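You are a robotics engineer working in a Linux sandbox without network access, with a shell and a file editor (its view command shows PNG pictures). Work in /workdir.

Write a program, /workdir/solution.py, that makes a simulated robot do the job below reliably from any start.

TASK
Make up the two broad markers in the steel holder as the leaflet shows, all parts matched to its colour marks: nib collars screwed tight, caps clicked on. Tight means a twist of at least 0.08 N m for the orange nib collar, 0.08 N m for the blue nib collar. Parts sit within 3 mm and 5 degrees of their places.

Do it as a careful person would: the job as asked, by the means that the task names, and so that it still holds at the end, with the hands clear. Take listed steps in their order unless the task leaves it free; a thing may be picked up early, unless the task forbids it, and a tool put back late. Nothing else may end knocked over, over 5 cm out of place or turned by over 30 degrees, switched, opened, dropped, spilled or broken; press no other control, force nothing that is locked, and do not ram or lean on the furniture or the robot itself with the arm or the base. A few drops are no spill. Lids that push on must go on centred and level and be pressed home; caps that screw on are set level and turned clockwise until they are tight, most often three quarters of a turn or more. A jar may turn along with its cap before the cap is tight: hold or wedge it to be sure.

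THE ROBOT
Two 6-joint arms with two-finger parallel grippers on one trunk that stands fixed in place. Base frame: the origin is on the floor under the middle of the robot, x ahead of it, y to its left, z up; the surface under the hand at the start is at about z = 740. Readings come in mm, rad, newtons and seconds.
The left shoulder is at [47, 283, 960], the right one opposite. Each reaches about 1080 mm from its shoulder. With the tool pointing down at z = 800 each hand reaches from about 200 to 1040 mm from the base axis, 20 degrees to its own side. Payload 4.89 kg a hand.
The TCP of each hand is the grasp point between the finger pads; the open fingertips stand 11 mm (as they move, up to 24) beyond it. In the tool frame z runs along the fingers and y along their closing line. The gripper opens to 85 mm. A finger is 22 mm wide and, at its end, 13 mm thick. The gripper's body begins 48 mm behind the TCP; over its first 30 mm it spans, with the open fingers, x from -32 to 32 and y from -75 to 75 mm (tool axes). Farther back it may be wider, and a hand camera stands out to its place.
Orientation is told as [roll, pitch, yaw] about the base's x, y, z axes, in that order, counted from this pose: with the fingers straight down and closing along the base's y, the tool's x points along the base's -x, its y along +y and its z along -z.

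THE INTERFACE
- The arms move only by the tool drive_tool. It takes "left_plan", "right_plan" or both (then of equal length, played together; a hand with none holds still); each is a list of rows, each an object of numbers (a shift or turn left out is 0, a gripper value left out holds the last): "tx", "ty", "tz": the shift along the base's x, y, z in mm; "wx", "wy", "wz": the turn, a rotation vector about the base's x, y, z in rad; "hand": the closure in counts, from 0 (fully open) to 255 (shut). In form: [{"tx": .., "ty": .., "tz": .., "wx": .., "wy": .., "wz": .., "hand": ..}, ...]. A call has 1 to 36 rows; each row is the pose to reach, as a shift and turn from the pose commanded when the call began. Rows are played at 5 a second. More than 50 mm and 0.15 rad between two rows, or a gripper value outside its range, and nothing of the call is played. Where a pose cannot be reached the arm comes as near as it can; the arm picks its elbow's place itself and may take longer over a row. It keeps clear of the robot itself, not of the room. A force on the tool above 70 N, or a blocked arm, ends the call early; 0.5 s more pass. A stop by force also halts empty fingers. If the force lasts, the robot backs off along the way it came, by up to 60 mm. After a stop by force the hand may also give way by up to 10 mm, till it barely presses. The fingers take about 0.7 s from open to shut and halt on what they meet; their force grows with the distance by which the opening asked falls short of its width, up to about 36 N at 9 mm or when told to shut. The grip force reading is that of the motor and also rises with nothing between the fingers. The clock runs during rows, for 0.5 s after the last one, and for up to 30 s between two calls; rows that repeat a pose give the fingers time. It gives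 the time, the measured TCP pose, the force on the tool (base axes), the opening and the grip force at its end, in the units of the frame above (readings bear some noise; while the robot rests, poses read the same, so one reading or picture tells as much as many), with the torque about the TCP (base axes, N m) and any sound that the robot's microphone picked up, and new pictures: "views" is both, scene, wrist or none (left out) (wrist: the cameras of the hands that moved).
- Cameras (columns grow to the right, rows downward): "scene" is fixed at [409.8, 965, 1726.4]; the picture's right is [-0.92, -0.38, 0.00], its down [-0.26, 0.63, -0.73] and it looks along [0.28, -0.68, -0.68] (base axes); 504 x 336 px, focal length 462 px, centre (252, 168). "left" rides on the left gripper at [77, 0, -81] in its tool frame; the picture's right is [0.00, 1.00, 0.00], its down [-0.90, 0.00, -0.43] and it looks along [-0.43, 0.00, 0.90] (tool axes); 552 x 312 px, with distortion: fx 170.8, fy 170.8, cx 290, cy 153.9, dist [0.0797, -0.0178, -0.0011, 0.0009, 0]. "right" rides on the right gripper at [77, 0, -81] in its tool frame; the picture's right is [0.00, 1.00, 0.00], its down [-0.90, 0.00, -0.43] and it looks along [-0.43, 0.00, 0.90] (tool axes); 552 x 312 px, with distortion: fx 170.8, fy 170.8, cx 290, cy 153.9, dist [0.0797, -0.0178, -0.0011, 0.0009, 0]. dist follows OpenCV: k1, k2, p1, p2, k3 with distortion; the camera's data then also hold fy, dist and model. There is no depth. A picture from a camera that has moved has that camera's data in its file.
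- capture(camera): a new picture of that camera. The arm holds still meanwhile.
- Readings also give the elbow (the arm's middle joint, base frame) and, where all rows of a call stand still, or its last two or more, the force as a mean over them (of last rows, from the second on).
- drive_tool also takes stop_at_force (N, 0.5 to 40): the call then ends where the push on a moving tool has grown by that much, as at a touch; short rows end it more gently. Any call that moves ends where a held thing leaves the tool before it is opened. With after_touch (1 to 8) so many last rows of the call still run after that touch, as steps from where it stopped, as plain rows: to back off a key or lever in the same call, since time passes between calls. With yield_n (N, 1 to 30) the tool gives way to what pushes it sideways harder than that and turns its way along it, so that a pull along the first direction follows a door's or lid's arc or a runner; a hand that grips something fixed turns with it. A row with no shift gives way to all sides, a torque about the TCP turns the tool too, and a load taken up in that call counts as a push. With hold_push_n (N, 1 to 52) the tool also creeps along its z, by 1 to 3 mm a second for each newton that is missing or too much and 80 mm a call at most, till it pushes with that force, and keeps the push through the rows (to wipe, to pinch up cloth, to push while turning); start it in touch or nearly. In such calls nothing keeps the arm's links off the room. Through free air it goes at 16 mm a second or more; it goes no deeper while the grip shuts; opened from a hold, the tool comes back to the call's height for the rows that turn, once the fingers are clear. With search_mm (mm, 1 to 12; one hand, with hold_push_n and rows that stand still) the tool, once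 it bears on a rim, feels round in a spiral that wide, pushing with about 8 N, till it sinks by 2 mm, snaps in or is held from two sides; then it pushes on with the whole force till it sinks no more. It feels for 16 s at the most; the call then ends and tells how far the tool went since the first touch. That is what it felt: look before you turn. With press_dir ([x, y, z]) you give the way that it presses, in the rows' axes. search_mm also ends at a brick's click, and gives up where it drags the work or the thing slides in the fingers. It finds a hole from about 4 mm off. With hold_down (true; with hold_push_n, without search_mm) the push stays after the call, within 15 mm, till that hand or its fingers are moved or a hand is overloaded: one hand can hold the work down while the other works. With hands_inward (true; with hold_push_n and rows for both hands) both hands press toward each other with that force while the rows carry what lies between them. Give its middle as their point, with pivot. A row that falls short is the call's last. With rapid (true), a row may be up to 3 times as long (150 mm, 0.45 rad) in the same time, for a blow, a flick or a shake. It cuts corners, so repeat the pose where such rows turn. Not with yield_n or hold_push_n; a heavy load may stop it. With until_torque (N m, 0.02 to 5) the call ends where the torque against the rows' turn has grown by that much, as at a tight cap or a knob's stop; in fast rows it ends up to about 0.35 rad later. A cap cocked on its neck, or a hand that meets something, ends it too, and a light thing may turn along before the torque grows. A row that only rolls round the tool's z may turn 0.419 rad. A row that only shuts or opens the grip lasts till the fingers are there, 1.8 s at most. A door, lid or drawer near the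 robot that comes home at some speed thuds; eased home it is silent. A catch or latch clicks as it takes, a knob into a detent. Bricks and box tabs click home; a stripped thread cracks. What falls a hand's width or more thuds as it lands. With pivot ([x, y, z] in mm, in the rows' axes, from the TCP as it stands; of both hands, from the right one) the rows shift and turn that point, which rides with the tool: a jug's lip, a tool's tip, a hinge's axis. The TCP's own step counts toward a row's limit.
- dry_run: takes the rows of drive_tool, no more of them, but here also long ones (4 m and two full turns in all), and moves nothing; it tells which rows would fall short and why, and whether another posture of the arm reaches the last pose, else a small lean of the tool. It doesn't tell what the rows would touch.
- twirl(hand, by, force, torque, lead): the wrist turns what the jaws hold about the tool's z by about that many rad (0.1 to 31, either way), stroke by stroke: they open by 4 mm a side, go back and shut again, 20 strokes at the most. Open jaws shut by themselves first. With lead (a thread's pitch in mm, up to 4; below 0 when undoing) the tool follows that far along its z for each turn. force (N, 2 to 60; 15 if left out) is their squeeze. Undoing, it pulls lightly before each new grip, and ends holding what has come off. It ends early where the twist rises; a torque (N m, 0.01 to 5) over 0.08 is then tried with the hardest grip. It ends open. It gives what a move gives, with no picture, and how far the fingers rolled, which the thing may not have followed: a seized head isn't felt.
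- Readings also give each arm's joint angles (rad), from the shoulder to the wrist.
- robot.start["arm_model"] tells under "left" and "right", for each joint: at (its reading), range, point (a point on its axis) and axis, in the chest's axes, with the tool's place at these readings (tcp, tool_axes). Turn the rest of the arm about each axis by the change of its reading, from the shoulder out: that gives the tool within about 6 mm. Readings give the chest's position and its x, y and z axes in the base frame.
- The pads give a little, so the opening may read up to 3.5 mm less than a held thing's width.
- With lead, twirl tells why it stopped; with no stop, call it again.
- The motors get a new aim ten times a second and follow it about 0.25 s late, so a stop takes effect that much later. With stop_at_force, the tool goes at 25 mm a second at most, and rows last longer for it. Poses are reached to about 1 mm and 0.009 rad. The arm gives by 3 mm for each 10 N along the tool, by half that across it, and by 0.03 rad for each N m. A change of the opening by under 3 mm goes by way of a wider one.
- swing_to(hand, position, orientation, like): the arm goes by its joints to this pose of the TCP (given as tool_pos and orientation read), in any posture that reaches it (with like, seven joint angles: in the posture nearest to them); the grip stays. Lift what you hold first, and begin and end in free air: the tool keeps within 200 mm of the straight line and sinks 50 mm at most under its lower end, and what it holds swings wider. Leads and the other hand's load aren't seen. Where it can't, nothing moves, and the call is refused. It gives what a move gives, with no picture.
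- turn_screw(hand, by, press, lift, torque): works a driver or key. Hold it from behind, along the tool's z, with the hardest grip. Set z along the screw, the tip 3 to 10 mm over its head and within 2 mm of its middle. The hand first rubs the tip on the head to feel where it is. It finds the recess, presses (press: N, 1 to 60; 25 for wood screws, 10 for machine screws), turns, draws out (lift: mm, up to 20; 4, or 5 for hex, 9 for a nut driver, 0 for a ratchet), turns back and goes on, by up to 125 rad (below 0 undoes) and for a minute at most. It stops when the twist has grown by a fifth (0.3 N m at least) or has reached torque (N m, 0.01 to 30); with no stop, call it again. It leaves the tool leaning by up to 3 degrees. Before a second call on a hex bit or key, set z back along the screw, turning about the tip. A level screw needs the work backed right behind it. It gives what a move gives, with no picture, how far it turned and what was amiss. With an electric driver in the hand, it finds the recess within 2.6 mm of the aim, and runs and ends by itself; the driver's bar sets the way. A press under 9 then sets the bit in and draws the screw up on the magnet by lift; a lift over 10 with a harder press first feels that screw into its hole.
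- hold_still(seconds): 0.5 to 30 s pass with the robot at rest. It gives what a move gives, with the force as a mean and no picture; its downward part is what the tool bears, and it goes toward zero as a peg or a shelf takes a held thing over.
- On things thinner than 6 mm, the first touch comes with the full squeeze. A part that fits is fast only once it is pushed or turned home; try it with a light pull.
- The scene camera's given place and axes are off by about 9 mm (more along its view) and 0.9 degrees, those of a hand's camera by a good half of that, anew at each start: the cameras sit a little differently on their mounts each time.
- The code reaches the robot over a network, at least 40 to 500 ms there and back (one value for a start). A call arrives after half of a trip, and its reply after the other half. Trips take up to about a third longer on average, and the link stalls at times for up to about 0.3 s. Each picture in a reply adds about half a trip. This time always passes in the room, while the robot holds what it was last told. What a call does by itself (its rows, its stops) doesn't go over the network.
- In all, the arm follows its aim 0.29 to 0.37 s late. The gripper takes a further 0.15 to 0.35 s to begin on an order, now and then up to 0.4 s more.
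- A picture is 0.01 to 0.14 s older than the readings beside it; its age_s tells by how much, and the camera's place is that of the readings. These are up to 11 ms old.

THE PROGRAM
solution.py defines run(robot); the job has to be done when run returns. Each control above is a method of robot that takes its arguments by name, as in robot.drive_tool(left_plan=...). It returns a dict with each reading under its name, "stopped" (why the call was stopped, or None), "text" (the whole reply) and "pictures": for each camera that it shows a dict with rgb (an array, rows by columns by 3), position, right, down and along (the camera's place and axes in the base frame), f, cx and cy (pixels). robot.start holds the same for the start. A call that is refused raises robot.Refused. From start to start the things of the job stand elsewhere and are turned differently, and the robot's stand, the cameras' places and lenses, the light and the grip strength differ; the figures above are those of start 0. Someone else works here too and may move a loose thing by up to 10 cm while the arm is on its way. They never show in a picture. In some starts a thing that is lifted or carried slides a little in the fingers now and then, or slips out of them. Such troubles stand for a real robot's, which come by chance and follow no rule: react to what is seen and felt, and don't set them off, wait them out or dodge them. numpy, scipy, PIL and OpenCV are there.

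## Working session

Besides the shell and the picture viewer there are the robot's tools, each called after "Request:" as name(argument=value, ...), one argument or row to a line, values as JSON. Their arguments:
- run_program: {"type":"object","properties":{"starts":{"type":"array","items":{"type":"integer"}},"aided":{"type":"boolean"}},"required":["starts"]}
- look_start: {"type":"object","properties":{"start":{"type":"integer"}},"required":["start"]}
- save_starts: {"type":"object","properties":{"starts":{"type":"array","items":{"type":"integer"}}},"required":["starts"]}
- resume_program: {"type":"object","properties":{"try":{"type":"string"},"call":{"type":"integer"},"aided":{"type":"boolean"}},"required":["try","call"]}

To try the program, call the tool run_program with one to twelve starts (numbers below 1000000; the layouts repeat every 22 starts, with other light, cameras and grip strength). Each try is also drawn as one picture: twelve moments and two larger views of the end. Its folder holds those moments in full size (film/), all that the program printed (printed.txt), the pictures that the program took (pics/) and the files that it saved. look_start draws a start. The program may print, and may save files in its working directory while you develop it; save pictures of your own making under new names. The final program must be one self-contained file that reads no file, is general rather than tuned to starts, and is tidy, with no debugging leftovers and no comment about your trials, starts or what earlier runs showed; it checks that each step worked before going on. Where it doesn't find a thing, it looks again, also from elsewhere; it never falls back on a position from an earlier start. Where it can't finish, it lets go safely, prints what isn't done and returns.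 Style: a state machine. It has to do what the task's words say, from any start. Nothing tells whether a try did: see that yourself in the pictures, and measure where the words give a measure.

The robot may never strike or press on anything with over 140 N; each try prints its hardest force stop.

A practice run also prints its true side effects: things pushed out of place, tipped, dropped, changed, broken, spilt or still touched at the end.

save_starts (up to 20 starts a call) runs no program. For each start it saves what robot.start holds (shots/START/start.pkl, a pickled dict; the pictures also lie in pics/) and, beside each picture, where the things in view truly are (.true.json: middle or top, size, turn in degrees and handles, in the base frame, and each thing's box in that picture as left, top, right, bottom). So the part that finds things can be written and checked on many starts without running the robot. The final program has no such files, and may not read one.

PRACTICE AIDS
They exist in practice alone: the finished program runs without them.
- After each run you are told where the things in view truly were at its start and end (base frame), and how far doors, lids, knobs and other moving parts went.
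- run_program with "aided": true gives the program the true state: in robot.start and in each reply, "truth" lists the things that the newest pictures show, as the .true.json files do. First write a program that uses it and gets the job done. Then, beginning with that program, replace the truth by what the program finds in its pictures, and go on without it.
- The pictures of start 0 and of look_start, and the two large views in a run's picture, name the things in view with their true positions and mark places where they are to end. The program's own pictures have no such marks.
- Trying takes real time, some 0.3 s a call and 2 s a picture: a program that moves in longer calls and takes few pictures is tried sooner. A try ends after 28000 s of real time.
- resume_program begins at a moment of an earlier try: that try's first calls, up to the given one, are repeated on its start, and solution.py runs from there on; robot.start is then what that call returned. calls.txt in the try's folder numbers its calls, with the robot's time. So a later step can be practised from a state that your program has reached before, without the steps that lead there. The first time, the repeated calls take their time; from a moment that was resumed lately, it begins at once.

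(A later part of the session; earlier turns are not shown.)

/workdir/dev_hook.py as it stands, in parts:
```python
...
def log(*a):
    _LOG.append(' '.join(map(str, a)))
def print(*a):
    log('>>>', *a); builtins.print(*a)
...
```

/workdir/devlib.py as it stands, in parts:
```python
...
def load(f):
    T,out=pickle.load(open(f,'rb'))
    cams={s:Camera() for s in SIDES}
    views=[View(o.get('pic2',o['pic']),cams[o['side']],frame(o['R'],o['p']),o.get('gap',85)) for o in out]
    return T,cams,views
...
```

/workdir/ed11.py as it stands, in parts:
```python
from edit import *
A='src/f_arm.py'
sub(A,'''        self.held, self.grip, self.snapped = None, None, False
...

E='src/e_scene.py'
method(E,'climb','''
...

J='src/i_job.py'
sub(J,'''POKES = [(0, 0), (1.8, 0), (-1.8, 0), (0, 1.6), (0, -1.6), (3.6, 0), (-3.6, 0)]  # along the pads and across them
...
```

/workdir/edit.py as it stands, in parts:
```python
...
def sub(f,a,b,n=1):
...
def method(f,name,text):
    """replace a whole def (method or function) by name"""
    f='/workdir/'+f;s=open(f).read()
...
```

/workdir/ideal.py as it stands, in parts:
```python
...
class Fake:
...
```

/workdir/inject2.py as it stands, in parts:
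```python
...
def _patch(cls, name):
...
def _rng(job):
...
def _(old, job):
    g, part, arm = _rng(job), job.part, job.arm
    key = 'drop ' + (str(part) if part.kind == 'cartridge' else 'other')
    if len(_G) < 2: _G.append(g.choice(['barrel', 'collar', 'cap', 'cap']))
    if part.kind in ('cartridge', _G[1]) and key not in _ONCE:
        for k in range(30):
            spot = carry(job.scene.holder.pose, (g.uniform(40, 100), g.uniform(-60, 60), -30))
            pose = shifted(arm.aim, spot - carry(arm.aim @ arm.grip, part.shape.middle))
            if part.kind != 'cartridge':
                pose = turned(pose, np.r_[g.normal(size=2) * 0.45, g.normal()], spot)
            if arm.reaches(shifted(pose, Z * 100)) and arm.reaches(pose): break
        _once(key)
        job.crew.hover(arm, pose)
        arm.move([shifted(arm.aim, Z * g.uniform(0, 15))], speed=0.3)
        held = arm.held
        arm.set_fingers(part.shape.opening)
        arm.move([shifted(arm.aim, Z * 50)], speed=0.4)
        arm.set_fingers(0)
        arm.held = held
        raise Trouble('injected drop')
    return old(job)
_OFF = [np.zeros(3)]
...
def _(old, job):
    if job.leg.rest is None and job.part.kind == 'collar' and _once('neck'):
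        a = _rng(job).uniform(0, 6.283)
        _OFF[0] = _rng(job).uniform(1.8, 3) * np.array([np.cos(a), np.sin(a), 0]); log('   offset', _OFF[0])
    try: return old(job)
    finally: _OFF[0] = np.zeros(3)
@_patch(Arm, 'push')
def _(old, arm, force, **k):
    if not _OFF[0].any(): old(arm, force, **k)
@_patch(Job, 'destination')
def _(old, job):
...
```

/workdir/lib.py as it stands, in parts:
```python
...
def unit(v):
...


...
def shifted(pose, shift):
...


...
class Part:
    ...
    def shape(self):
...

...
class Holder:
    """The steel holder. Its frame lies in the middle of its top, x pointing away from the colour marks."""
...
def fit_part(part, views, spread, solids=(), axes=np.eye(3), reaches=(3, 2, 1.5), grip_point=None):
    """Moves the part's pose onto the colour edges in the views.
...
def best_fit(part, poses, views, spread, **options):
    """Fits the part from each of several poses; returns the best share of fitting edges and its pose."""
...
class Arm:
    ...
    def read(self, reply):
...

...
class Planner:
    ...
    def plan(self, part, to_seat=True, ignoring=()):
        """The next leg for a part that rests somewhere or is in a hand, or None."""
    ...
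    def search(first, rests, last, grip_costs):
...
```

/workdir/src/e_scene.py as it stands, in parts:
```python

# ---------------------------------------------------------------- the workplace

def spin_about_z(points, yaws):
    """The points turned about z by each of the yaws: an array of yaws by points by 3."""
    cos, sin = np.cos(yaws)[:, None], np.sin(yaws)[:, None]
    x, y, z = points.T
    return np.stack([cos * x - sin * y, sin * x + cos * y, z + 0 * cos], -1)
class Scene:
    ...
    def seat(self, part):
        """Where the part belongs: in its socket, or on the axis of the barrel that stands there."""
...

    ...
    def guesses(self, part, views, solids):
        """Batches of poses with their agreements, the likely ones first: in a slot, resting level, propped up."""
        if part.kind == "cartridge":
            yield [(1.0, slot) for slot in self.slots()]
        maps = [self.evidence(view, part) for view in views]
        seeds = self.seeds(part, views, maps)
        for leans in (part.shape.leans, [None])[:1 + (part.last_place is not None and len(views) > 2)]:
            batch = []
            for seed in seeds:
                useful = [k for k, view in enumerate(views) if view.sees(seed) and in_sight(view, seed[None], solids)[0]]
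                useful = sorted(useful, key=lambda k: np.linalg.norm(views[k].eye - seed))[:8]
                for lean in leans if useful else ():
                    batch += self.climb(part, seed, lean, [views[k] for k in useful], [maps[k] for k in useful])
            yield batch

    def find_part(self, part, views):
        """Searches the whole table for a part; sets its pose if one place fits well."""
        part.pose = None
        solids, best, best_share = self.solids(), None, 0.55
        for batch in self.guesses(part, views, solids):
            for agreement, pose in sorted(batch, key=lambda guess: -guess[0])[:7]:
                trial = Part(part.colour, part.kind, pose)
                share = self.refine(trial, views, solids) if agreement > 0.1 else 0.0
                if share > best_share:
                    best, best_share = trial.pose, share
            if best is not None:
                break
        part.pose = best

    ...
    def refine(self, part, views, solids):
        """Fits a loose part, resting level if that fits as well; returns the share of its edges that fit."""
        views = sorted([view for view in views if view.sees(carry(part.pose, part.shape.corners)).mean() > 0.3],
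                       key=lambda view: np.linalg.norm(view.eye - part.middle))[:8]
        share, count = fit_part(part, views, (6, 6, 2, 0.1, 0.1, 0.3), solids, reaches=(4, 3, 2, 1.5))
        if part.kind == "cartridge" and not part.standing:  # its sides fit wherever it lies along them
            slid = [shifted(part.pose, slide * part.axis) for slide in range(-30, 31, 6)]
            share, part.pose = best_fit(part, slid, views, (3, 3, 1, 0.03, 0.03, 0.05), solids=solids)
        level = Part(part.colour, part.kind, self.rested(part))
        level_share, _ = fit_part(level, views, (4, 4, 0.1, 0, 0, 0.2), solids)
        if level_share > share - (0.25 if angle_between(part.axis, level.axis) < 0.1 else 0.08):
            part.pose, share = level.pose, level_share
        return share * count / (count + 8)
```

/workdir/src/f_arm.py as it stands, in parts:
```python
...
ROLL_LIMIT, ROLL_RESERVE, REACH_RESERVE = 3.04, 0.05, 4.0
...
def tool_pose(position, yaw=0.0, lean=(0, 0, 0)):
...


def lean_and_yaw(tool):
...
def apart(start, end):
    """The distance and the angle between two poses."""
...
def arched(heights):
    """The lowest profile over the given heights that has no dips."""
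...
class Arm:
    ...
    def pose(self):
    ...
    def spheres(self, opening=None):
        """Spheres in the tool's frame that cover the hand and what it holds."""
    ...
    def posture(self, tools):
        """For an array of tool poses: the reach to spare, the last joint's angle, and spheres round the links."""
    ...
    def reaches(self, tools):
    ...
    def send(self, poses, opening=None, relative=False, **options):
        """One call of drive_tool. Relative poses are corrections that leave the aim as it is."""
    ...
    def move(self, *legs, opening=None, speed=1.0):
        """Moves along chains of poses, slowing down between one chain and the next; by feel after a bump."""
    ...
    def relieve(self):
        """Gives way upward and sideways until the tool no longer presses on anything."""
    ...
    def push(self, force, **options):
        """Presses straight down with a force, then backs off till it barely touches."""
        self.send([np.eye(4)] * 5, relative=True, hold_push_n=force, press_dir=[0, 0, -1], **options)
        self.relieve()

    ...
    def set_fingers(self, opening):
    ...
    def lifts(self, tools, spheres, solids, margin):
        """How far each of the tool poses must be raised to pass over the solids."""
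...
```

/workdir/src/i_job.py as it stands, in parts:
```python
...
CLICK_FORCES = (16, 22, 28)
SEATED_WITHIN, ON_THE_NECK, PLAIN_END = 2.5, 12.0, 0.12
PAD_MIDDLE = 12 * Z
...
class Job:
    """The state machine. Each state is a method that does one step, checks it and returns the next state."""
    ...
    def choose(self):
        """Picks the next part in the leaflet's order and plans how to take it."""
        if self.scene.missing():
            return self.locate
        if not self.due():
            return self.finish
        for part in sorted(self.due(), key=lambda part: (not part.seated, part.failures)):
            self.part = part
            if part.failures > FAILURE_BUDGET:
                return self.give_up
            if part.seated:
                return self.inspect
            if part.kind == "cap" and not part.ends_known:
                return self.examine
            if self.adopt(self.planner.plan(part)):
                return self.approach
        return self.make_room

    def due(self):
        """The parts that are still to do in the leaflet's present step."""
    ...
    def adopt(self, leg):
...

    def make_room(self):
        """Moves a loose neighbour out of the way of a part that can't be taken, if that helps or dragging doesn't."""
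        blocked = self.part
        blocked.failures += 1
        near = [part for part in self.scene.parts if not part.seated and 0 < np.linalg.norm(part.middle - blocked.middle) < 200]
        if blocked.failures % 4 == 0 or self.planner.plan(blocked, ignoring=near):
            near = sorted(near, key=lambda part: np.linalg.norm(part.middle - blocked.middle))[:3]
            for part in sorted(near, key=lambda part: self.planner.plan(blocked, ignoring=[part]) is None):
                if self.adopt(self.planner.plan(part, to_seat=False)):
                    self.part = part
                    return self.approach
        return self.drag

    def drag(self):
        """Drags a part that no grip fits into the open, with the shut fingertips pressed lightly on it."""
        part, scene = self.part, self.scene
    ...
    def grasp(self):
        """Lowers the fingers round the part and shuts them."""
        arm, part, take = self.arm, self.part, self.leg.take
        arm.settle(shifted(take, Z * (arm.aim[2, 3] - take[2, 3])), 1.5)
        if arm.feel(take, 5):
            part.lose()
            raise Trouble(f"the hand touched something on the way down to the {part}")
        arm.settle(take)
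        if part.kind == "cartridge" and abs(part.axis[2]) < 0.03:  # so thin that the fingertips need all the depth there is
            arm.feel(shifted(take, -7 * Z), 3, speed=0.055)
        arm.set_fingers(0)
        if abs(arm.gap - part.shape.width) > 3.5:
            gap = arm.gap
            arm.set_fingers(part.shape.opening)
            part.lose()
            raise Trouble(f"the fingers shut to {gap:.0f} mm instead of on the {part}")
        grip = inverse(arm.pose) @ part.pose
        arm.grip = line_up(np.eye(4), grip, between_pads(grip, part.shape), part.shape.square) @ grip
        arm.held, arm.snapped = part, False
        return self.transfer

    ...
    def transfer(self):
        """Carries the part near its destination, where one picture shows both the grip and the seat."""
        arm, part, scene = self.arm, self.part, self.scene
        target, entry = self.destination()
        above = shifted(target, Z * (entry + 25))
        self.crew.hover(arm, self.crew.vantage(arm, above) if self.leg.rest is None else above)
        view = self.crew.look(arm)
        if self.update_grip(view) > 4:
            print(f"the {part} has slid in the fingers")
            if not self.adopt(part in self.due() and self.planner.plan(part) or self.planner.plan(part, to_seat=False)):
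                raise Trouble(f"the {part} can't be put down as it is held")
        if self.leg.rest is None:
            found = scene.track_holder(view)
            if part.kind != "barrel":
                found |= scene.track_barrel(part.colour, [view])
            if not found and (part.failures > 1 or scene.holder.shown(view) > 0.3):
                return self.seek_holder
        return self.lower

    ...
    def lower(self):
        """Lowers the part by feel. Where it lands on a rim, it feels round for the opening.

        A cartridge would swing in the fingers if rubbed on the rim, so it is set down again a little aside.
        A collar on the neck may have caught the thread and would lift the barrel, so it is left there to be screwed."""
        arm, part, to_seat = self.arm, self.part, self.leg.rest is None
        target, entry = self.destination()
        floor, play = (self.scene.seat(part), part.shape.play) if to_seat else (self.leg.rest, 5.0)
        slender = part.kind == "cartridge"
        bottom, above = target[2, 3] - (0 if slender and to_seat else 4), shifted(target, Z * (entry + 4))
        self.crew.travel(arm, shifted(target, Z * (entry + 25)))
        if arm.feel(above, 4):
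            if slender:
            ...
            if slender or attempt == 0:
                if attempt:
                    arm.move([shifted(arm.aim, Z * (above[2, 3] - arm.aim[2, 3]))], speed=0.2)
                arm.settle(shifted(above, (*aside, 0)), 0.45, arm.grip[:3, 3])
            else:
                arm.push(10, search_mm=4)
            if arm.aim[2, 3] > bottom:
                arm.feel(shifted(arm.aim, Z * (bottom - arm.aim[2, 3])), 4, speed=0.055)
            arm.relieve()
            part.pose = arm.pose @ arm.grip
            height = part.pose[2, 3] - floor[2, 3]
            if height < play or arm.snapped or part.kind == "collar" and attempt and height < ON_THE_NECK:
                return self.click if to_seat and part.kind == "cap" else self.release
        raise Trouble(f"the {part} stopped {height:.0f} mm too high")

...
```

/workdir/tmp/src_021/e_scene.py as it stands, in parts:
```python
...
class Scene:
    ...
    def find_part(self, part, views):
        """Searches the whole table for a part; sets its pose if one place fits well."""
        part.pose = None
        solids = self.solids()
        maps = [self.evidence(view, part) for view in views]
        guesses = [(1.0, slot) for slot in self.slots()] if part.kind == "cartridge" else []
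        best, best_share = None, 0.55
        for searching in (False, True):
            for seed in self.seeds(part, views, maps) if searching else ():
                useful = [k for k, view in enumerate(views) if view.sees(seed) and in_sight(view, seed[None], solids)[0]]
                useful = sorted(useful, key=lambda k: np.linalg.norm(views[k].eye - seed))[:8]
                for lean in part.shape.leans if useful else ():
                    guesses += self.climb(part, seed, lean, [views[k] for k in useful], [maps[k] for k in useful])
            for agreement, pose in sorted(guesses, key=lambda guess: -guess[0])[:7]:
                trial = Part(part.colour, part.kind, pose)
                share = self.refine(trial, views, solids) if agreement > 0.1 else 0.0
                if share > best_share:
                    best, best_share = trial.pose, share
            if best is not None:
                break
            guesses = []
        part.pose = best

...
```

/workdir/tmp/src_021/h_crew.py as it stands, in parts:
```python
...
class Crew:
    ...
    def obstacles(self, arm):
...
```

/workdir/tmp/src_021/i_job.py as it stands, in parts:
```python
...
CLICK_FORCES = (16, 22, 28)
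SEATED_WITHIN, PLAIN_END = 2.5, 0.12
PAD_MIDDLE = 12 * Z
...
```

```bash
cd /workdir; python3 - <<'EOF'
import re,glob
for d in sorted(glob.glob('runs/022*')):
    L=open(d+'/log.txt').read().split('\n');on=False
    for i,l in enumerate(L):
        on|='injected' in l
        m=re.search(r'find_part (\w+ \w+) views (\d+) (.*)',l)
        if m and on:
            bt=[x for x in L[i:i+12] if '= '+m[1]+' belief' in x][:1]
            if 'collar' in m[1] and d[-2:] in ('55','57','59','61'): continue
            print(d[-2:],m[1],m[2],m[3].replace('array','')[:62],bt[0].split('truth')[1] if bt and m[3]!='None' else '')
EOF
```

```text
55 orange cartridge 2 (([782. ,  47. , 795.7]), ([0., 0., 1.]))  [-0.   0.  -0.3] tilt 0/0 age 0
55 orange cartridge 2 (([807.8,  89.8, 754.9]), ([-0.1,  1. ,  0. ]))  [-0.2 -0.2 -0.1] tilt 90/90 age 0
55 blue cartridge 2 (([777. ,  10.1, 754.9]), ([-0.9, -0.5,  0. ]))  [ -2.   -7.9 -22.1] tilt 90/60 age 0
55 orange cap 2 (([874.6, -43. , 766.8]), ([0., 0., 1.]))  [-0.4  1.   0.8] tilt 0/0 age 0
55 blue cap 2 (([ 845.9, -223.5,  758.7]), ([0., 0., 1.]))  [ 4.9 -6.5 -7.3] tilt 0/0 age 0
55 blue cap 2 None 
55 blue cap 3 (([ 832.7, -211.4,  766.7]), ([0., 0., 1.]))  [0.7 0.6 0.7] tilt 0/0 age 0
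56 orange cartridge 2 (([759.9, 183.9, 755.6]), ([-0.7,  0.7,  0. ]))  [-0.1  0.9  0.6] tilt 90/90 age 0
56 blue cartridge 2 (([787.1,  69.5, 776.4]), ([ 0.8,  0.5, -0.4]))  [3.1 1.5 1.4] tilt 116/62 age 0
56 blue cap 2 (([791.6, 108.4, 767.4]), ([0., 0., 1.]))  [0.6 0.4 1.4] tilt 0/0 age 0
56 blue cartridge 2 (([791.2,  72.6, 755.6]), ([0.6, 0.8, 0. ]))  [ 0.2 -0.4  1.6] tilt 90/90 age 0
56 blue cartridge 2 (([791.2,  72.7, 755.6]), ([-0.6, -0.8,  0. ]))  [ 0.2 -0.3  1.6] tilt 90/90 age 0
56 blue cartridge 2 (([790.9,  72.5, 755.6]), ([-0.6, -0.8,  0. ]))  [-0.1 -0.5  1.6] tilt 90/90 age 0
56 blue cartridge 2 (([791.4,  72.9, 755.6]), ([-0.6, -0.8,  0. ]))  [ 0.4 -0.1  1.6] tilt 90/90 age 0
56 blue cartridge 2 (([791.2,  73.2, 755.6]), ([-0.6, -0.8,  0. ]))  [0.2 0.2 1.6] tilt 90/90 age 0
56 blue cartridge 2 (([790.8,  72. , 755.6]), ([-0.6, -0.8,  0. ]))  [-0.2 -1.   1.6] tilt 90/90 age 0
56 blue cartridge 2 (([791.1,  72.4, 755.6]), ([-0.6, -0.8,  0. ]))  [ 0.1 -0.6  1.6] tilt 90/90 age 0
57 orange cartridge 2 (([852.5,  -4. , 795.4]), ([0., 0., 1.]))  [-0.5  1.  -0.6] tilt 0/0 age 0
57 blue cartridge 2 (([833.1,  27.8, 779.5]), ([ 0.9, -0.1, -0.4]))  [ 3.1 -0.2  2.5] tilt 114/59 age 0
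58 orange cartridge 2 (([789.3,  31.6, 795.7]), ([0., 0., 1.]))  [ 0.3 -0.4 -0.3] tilt 0/0 age 0
58 blue cartridge 2 (([790.2, -69.5, 795.7]), ([0., 0., 1.]))  [ 0.2 -0.5 -0.3] tilt 0/0 age 0
58 orange collar 2 (([793. , -95.7, 761.5]), ([-0.5, -0.8, -0.4]))  [ 2.   1.3 -0.5] tilt 111/105 age 0
59 orange cartridge 2 (([802.6, 125.7, 797.7]), ([0., 0., 1.]))  [-0.4  0.7  1.7] tilt 0/0 age 0
59 blue cartridge 2 (([789.5, 101.9, 795.7]), ([0., 0., 1.]))  [ 0.5  0.9 -0.3] tilt 0/0 age 0
59 orange cap 2 None 
59 orange cap 3 None 
59 orange cap 4 None 
59 orange cap 5 (([794.3, -40.5, 766.7]), ([0., 0., 1.]))  [-0.7  0.5  0.7] tilt 0/0 age 0
59 orange cap 2 (([784.1,  30.3, 763.3]), ([-1. , -0.1,  0. ]))  [0.1 0.3 0.3] tilt 90/90 age 0
59 orange cap 2 (([783.5,  29.9, 763.3]), ([1. , 0.1, 0. ]))  [-0.5 -0.1  0.3] tilt 90/90 age 0
59 orange cap 2 (([783.6,  30. , 763.3]), ([-1. , -0.1,  0. ]))  [-0.4 -0.   0.3] tilt 90/90 age 0
60 orange cartridge 2 (([803.1,  29.2, 774.1]), ([-0.9,  0. , -0.4]))  [0.1 0.2 2.1] tilt 113/67 age 0
60 blue cartridge 2 (([784.6,  62.7, 782.9]), ([ 0.8, -0. , -0.6]))  [ 1.6 -0.3  0.9] tilt 124/52 age 0
61 orange barrel 2 (([849.4,  86.7, 763.9]), ([-0., -1.,  0.]))  [ 0.4 -0.3 -0.1] tilt 90/90 age 0
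61 orange barrel 2 (([847.2,   6.9, 763.8]), ([-0., -1.,  0.]))  [ 0.2 -0.1 -0.2] tilt 90/90 age 0
61 orange cartridge 2 (([841.5,  68. , 795.3]), ([0., 0., 1.]))  [ 0.5  0.  -0.7] tilt 0/0 age 0
61 blue cartridge 2 (([846.1, 112.9, 795.3]), ([0., 0., 1.]))  [ 0.1 -0.1 -0.7] tilt 0/0 age 0
```

```bash
cd /workdir; cp tmp/src_021/e_scene.py src/e_scene.py; cat > ed12.py <<'EOF'
from edit import *
E='src/e_scene.py'
sub(E,'''        share, count = fit_part(part, views, (6, 6, 2, 0.1, 0.1, 0.3), solids, reaches=(4, 3, 2, 1.5))
''','''        if part.kind == "cartridge" and not part.standing:  # its sides fit wherever it lies along them
            slid = [shifted(part.pose, slide * part.axis) for slide in range(-30, 31, 6)]
            _, part.pose = best_fit(part, slid, views, (6, 6, 2, 0.1, 0.1, 0.3), solids=solids, reaches=(4, 3, 2, 1.5))
        share, count = fit_part(part, views, (6, 6, 2, 0.1, 0.1, 0.3), solids, reaches=(4, 3, 2, 1.5))
''')
sub(E,'''        best, best_share = None, 0.55
        for searching''','''        best, best_share = None, 0.55
        leans = [*part.shape.leans, PROPPED_LEAN] if part.last_place is not None and part.shape.height > 60 else part.shape.leans
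        for searching''')
sub(E,"for lean in part.shape.leans if useful else ():","for lean in leans if useful else ():")
sub(E,"key=lambda guess: -guess[0])[:7]:","key=lambda guess: -guess[0])[:3 * len(leans) + 1]:")
sub(E,'''# ---------------------------------------------------------------- the workplace

''','''# ---------------------------------------------------------------- the workplace

PROPPED_LEAN = np.radians(60)  # of a long part that has fallen against something


''')

A='src/f_arm.py'
method(A,'routes','''
    def sketches(self, goal):
        """Chains of poses from the present one to the goal, straight or curved, turning either way round."""
        (lean, yaw), (last_lean, last_yaw) = lean_and_yaw(self.aim), lean_and_yaw(goal)
        swing = (last_yaw - yaw + np.pi) % (2 * np.pi) - np.pi
        start, end = self.aim[:3, 3], goal[:3, 3]
        run, nest = end - start, np.array([690.0, 230.0 * self.sign, max(start[2], end[2])])
        ways = [[(start + run / 2, 0.5)], [(nest, 0.0), (nest, 1.0)]]  # points on the way, and the share of the turn made there
        ways += [[(start + share * run + bulge * np.cross(run, Z), share)] for bulge in (0.25, -0.25, 0.55, -0.55) for share in (0.3, 0.7)]
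        for way, whole_swing in itertools.product(ways, (swing, swing - 2 * np.pi * np.sign(swing))[:1 + (abs(swing) > 0.5)]):
            keys = np.array([(*point, share) for point, share in [(start, 0.0), *way, (end, 1.0)]])
            angle, steps = abs(whole_swing) + np.linalg.norm(last_lean - lean), []
            for first, last in zip(keys, keys[1:]):
                count = 2 + int(max(np.linalg.norm((last - first)[:3]) / 15, angle * (last - first)[3] / 0.1))
                steps += list(np.linspace(first, last, count))
            yield np.array([tool_pose(step[:3], yaw + step[3] * whole_swing, lean + step[3] * (last_lean - lean)) for step in steps])

    def routes(self, goal, solids, spheres):
        """Chains of poses that lead over the solids from the present place to the goal's, the direct one first.

        A held part is kept as low as the solids allow. If all are out of reach, the wrist leans back to make up for it."""
        found = False
        for corrections in (0, 4):
            for poses in () if found else self.sketches(goal):
                if self.held:
                    poses[:, 2, 3] = min(self.aim[2, 3], goal[2, 3])
                for correction in range(corrections + 1):
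                    if correction:
                        axes = unit(np.cross(poses[:, :3, 2], poses[:, :3, 3] - self.shoulder))
                        angles = np.clip((5 - self.posture(poses)[0]) / self.hand_length, 0, 0.15)
                        poses[:, :3, :3] = Rotation.from_rotvec(axes * angles[:, None]).as_matrix() @ poses[:, :3, :3]
                    poses[:, 2, 3] = arched(poses[:, 2, 3] + self.lifts(poses, spheres, solids, 40.0 if self.bumped else 16.0))
                spare, roll, _ = self.posture(poses)
                if spare.min() > -2 and np.abs(roll[1:]).max() < ROLL_LIMIT and np.abs(np.diff(roll)).max() < 1:
                    found = True
                    yield list(poses)
''')

J='src/i_job.py'
sub(J,'''SEATED_WITHIN, ON_THE_NECK, PLAIN_END = 2.5, 12.0, 0.12''','''SEATED_WITHIN, PLAIN_END = 2.5, 0.12''')
sub(J,'''A collar on the neck may have caught the thread and would lift the barrel, so it is left there to be screwed."""''',
'''A collar that has caught the thread carries the barrel, so it is pressed down before it counts as stuck."""''')
sub(J,'''            arm.relieve()
            part.pose = arm.pose @ arm.grip
            height = part.pose[2, 3] - floor[2, 3]
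            if height < play or arm.snapped or part.kind == "collar" and attempt and height < ON_THE_NECK:
''','''            if attempt and part.kind == "collar":
                arm.push(8)
            arm.relieve()
            part.pose = arm.pose @ arm.grip
            height = part.pose[2, 3] - floor[2, 3]
            if height < play or arm.snapped:
''')
sub(A,'''        """Presses straight down with a force, then backs off till it barely touches."""
        self.send([np.eye(4)] * 5, relative=True, hold_push_n=force, press_dir=[0, 0, -1], **options)
''','''        """Presses straight down until a force is borne, then backs off till it barely touches."""
        for _ in range(2):
            self.send([np.eye(4)] * 5, relative=True, hold_push_n=force, press_dir=[0, 0, -1], **options)
            if self.force[2] > force / 2:
                break
''')
method(J,'make_room','''
    def make_room(self):
        """Moves a loose neighbour out of the way of a part that can't be taken: one that frees it, else a close one."""
        blocked = self.part
        blocked.failures += 1
        loose = [part for part in self.scene.parts if not part.seated and part is not blocked]
        distances = {part: np.linalg.norm(part.middle - blocked.middle) for part in loose}
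        nearest = sorted(loose, key=distances.get)[:3]
        freeing = (part for part in nearest if self.planner.plan(blocked, ignoring=[part]))
        for part in itertools.chain(freeing, (part for part in nearest if distances[part] < 115)):
            if self.adopt(self.planner.plan(part, to_seat=False)):
                self.part = part
                return self.approach
        return self.drag
''')
sub(J,'''            if not self.adopt(part in self.due() and self.planner.plan(part) or self.planner.plan(part, to_seat=False)):
''','''            usable = part in self.due() and abs(arm.gap - part.shape.width) < 3.5
            if not self.adopt(usable and self.planner.plan(part) or self.planner.plan(part, to_seat=False)):
''')
I='inject2.py'
sub(I,"if arm.reaches(shifted(pose, Z * 100)) and arm.reaches(pose): break","if arm.reaches(shifted(pose, Z * 140)) and arm.reaches(pose): break")
sub(I,"        arm.move([shifted(arm.aim, Z * 50)], speed=0.4)\n","        if arm.reaches(shifted(arm.aim, Z * 50)): arm.move([shifted(arm.aim, Z * 50)], speed=0.4)\n")
sub(I,"        arm.set_fingers(0)\n","        arm.gap = 0\n")
sub(I,"_rng(job).uniform(1.8, 3)","_rng(job).uniform(1.2, 3.2)")
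sub(I,'''@_patch(Arm, 'push')
def _(old, arm, force, **k):
    if not _OFF[0].any(): old(arm, force, **k)
''','')
EOF
python3 ed12.py; ./build.sh; sed -n '/def fly/,/def hazard/p' src/h_crew.py
cat > t27.py <<'EOF'
import sys; sys.argv=['x','0','0']
from ideal import *
from replay import load_rec
# dead ends of run 022: does a route exist now?
for s in (54,58,60):
    rec=[r for r in pickle.load(open(f'/workdir/runs/022_start{s}/rec.pkl','rb')) if not isinstance(r,str)]
    rb=Fake();job=Job(rb);sc=job.scene
    T={t['name']:t for r in rec for t in r.get('truth') or []};h=T['steel marker holder']['centre']
    sc.holder=Holder([h[0],h[1],784,0],1)
    for q in sc.parts[:4]: q.pose=sc.seat(q);q.seated=True
    for a in job.crew.arms:
        a.read(rec[-1]);a.bias=np.eye(4);a.aim=a.pose
        if not a.parked:
            for goal in (a.home,tool_pose((h[0],h[1]+40,920))):
                ch=list(a.routes(goal,job.crew.obstacles(a),a.spheres()))
                print(s,a.side,a.posture(a.aim)[0],len(ch),ch and (apart(a.aim,ch[0][0]),a.posture(np.array(ch[0]))[0].min()))
EOF
python3 t27.py
```

```text
    def fly(self, arm, goal, opening=None):
        """Takes the first free way, or with a part in the hand the one that keeps it lowest, and slowly."""
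        chains = arm.routes(goal, self.obstacles(arm), arm.spheres(opening))
        chain = min(chains, key=lambda chain: self.hazard(arm, chain), default=None) if arm.held else next(chains, None)
        if chain is None:
            raise Trouble(f"the {arm.side} arm finds no free way")
        if apart(arm.aim, chain[0])[0] > 2:
            arm.move(chain[:1], speed=0.25)
        arm.move(chain[1:], [goal], opening=opening, speed=CARRY_SPEED if arm.held else 1.0)

    def hazard(self, arm, chain):
54 right -3.4128053687480815 10 ((np.float64(0.0), np.float64(0.0347478769815452)), np.float64(5.7637231583620405))
54 right -3.4128053687480815 10 ((np.float64(0.0), np.float64(0.0347478769815452)), np.float64(5.125162680926337))
58 right 9.713397732432554 10 ((np.float64(113.7540350888911), np.float64(0.04965400676371423)), np.float64(5.963147722289591))
58 right 9.713397732432554 10 ((np.float64(113.92214524203337), np.float64(0.04991782373701241)), np.float64(5.46068526914496))
60 left -3.907473218975042 10 ((np.float64(14.263888888888914), np.float64(0.045838024545786525)), np.float64(4.2880638237904805))
60 left -3.907473218975042 10 ((np.float64(2.2678571428571104), np.float64(0.037279063666274606)), np.float64(4.888006223463208))
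```

```bash
cd /workdir && ls && wc -l src/*.py && cat build.sh && ls runs | tail -8 && cat inject2.py
```

```text
base.py
build.sh
cal1.py
collect.py
data
dev_hook.py
devlib.py
drops.py
e1.py
e2.py
e3.py
e4.py
e5.py
e6.py
e7.py
ed1.py
ed10.py
ed11.py
ed12.py
ed2.py
ed3.py
ed4.py
ed5.py
ed6.py
ed7.py
ed8.py
ed9.py
edit.py
final_truth.py
fuzz.py
ideal.py
inject.py
inject2.py
kin.py
lg.sh
lib.py
lib0.py
margins.py
pics
replay.py
runs
sheet.py
shots
show_truth.py
solution.py
src
src_bak_ctx3
start0
stats.py
t1.py
t10.py
t11.py
t12.py
t13.py
t14.py
t15.py
t16.py
t17.py
t18.py
t19.py
t2.py
t20.py
t21.py
t22.py
t23.py
t24.py
t25.py
t26.py
t27.py
t3.py
t4.py
t5.py
t6.py
t7.py
t8.py
t9.py
tmp
tr.py
   95 src/a_head.py
  204 src/b_shapes.py
  249 src/c_view.py
   91 src/d_fit.py
  276 src/e_scene.py
  271 src/f_arm.py
  215 src/g_plan.py
   89 src/h_crew.py
  446 src/i_job.py
 1936 total
#!/bin/bash
# ./build.sh        -> lib.py, and solution.py with the development wrapper
# ./build.sh final  -> solution.py without it
cd /workdir; cat src/[a-y]_*.py > lib.py
if [ "$1" = final ]; then cp lib.py solution.py; else cat lib.py dev_hook.py > solution.py; fi
python3 -c "import solution"
022_start54
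022_start55
022_start56
022_start57
022_start58
022_start59
022_start60
022_start61


# ================================================================ fault injection (development only): drops near the holder
_ONCE = set()
def _once(key):
    if key in _ONCE: return False
    _ONCE.add(key); log('   !!! INJECT', key); return True
def _patch(cls, name):
    old = getattr(cls, name)
    def deco(f):
        def new(*a, **k): return f(old, *a, **k)
        new.__name__ = name
        setattr(cls, name, new)
    return deco
_G = []
def _rng(job):
    if not _G: _G.append(np.random.default_rng(int(abs(job.robot.start['left_tool_pos'][0] * 1000 + job.robot.start['right_tool_pos'][1] * 10))))
    return _G[0]
@_patch(Job, 'transfer')
def _(old, job):
    g, part, arm = _rng(job), job.part, job.arm
    key = 'drop ' + (str(part) if part.kind == 'cartridge' else 'other')
    if len(_G) < 2: _G.append(g.choice(['barrel', 'collar', 'cap', 'cap']))
    if part.kind in ('cartridge', _G[1]) and key not in _ONCE:
        for k in range(30):
            spot = carry(job.scene.holder.pose, (g.uniform(40, 100), g.uniform(-60, 60), -30))
            pose = shifted(arm.aim, spot - carry(arm.aim @ arm.grip, part.shape.middle))
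            if part.kind != 'cartridge':
                pose = turned(pose, np.r_[g.normal(size=2) * 0.45, g.normal()], spot)
            if arm.reaches(shifted(pose, Z * 140)) and arm.reaches(pose): break
        _once(key)
        job.crew.hover(arm, pose)
        arm.move([shifted(arm.aim, Z * g.uniform(0, 15))], speed=0.3)
        held = arm.held
        arm.set_fingers(part.shape.opening)
        if arm.reaches(shifted(arm.aim, Z * 50)): arm.move([shifted(arm.aim, Z * 50)], speed=0.4)
        arm.gap = 0
        arm.held = held
        raise Trouble('injected drop')
    return old(job)
_OFF = [np.zeros(3)]
@_patch(Job, 'lower')
def _(old, job):
    if job.leg.rest is None and job.part.kind == 'collar' and _once('neck'):
        a = _rng(job).uniform(0, 6.283)
        _OFF[0] = _rng(job).uniform(1.2, 3.2) * np.array([np.cos(a), np.sin(a), 0]); log('   offset', _OFF[0])
    try: return old(job)
    finally: _OFF[0] = np.zeros(3)
@_patch(Job, 'destination')
def _(old, job):
    t, e = old(job)
    return shifted(t, _OFF[0]), e
```

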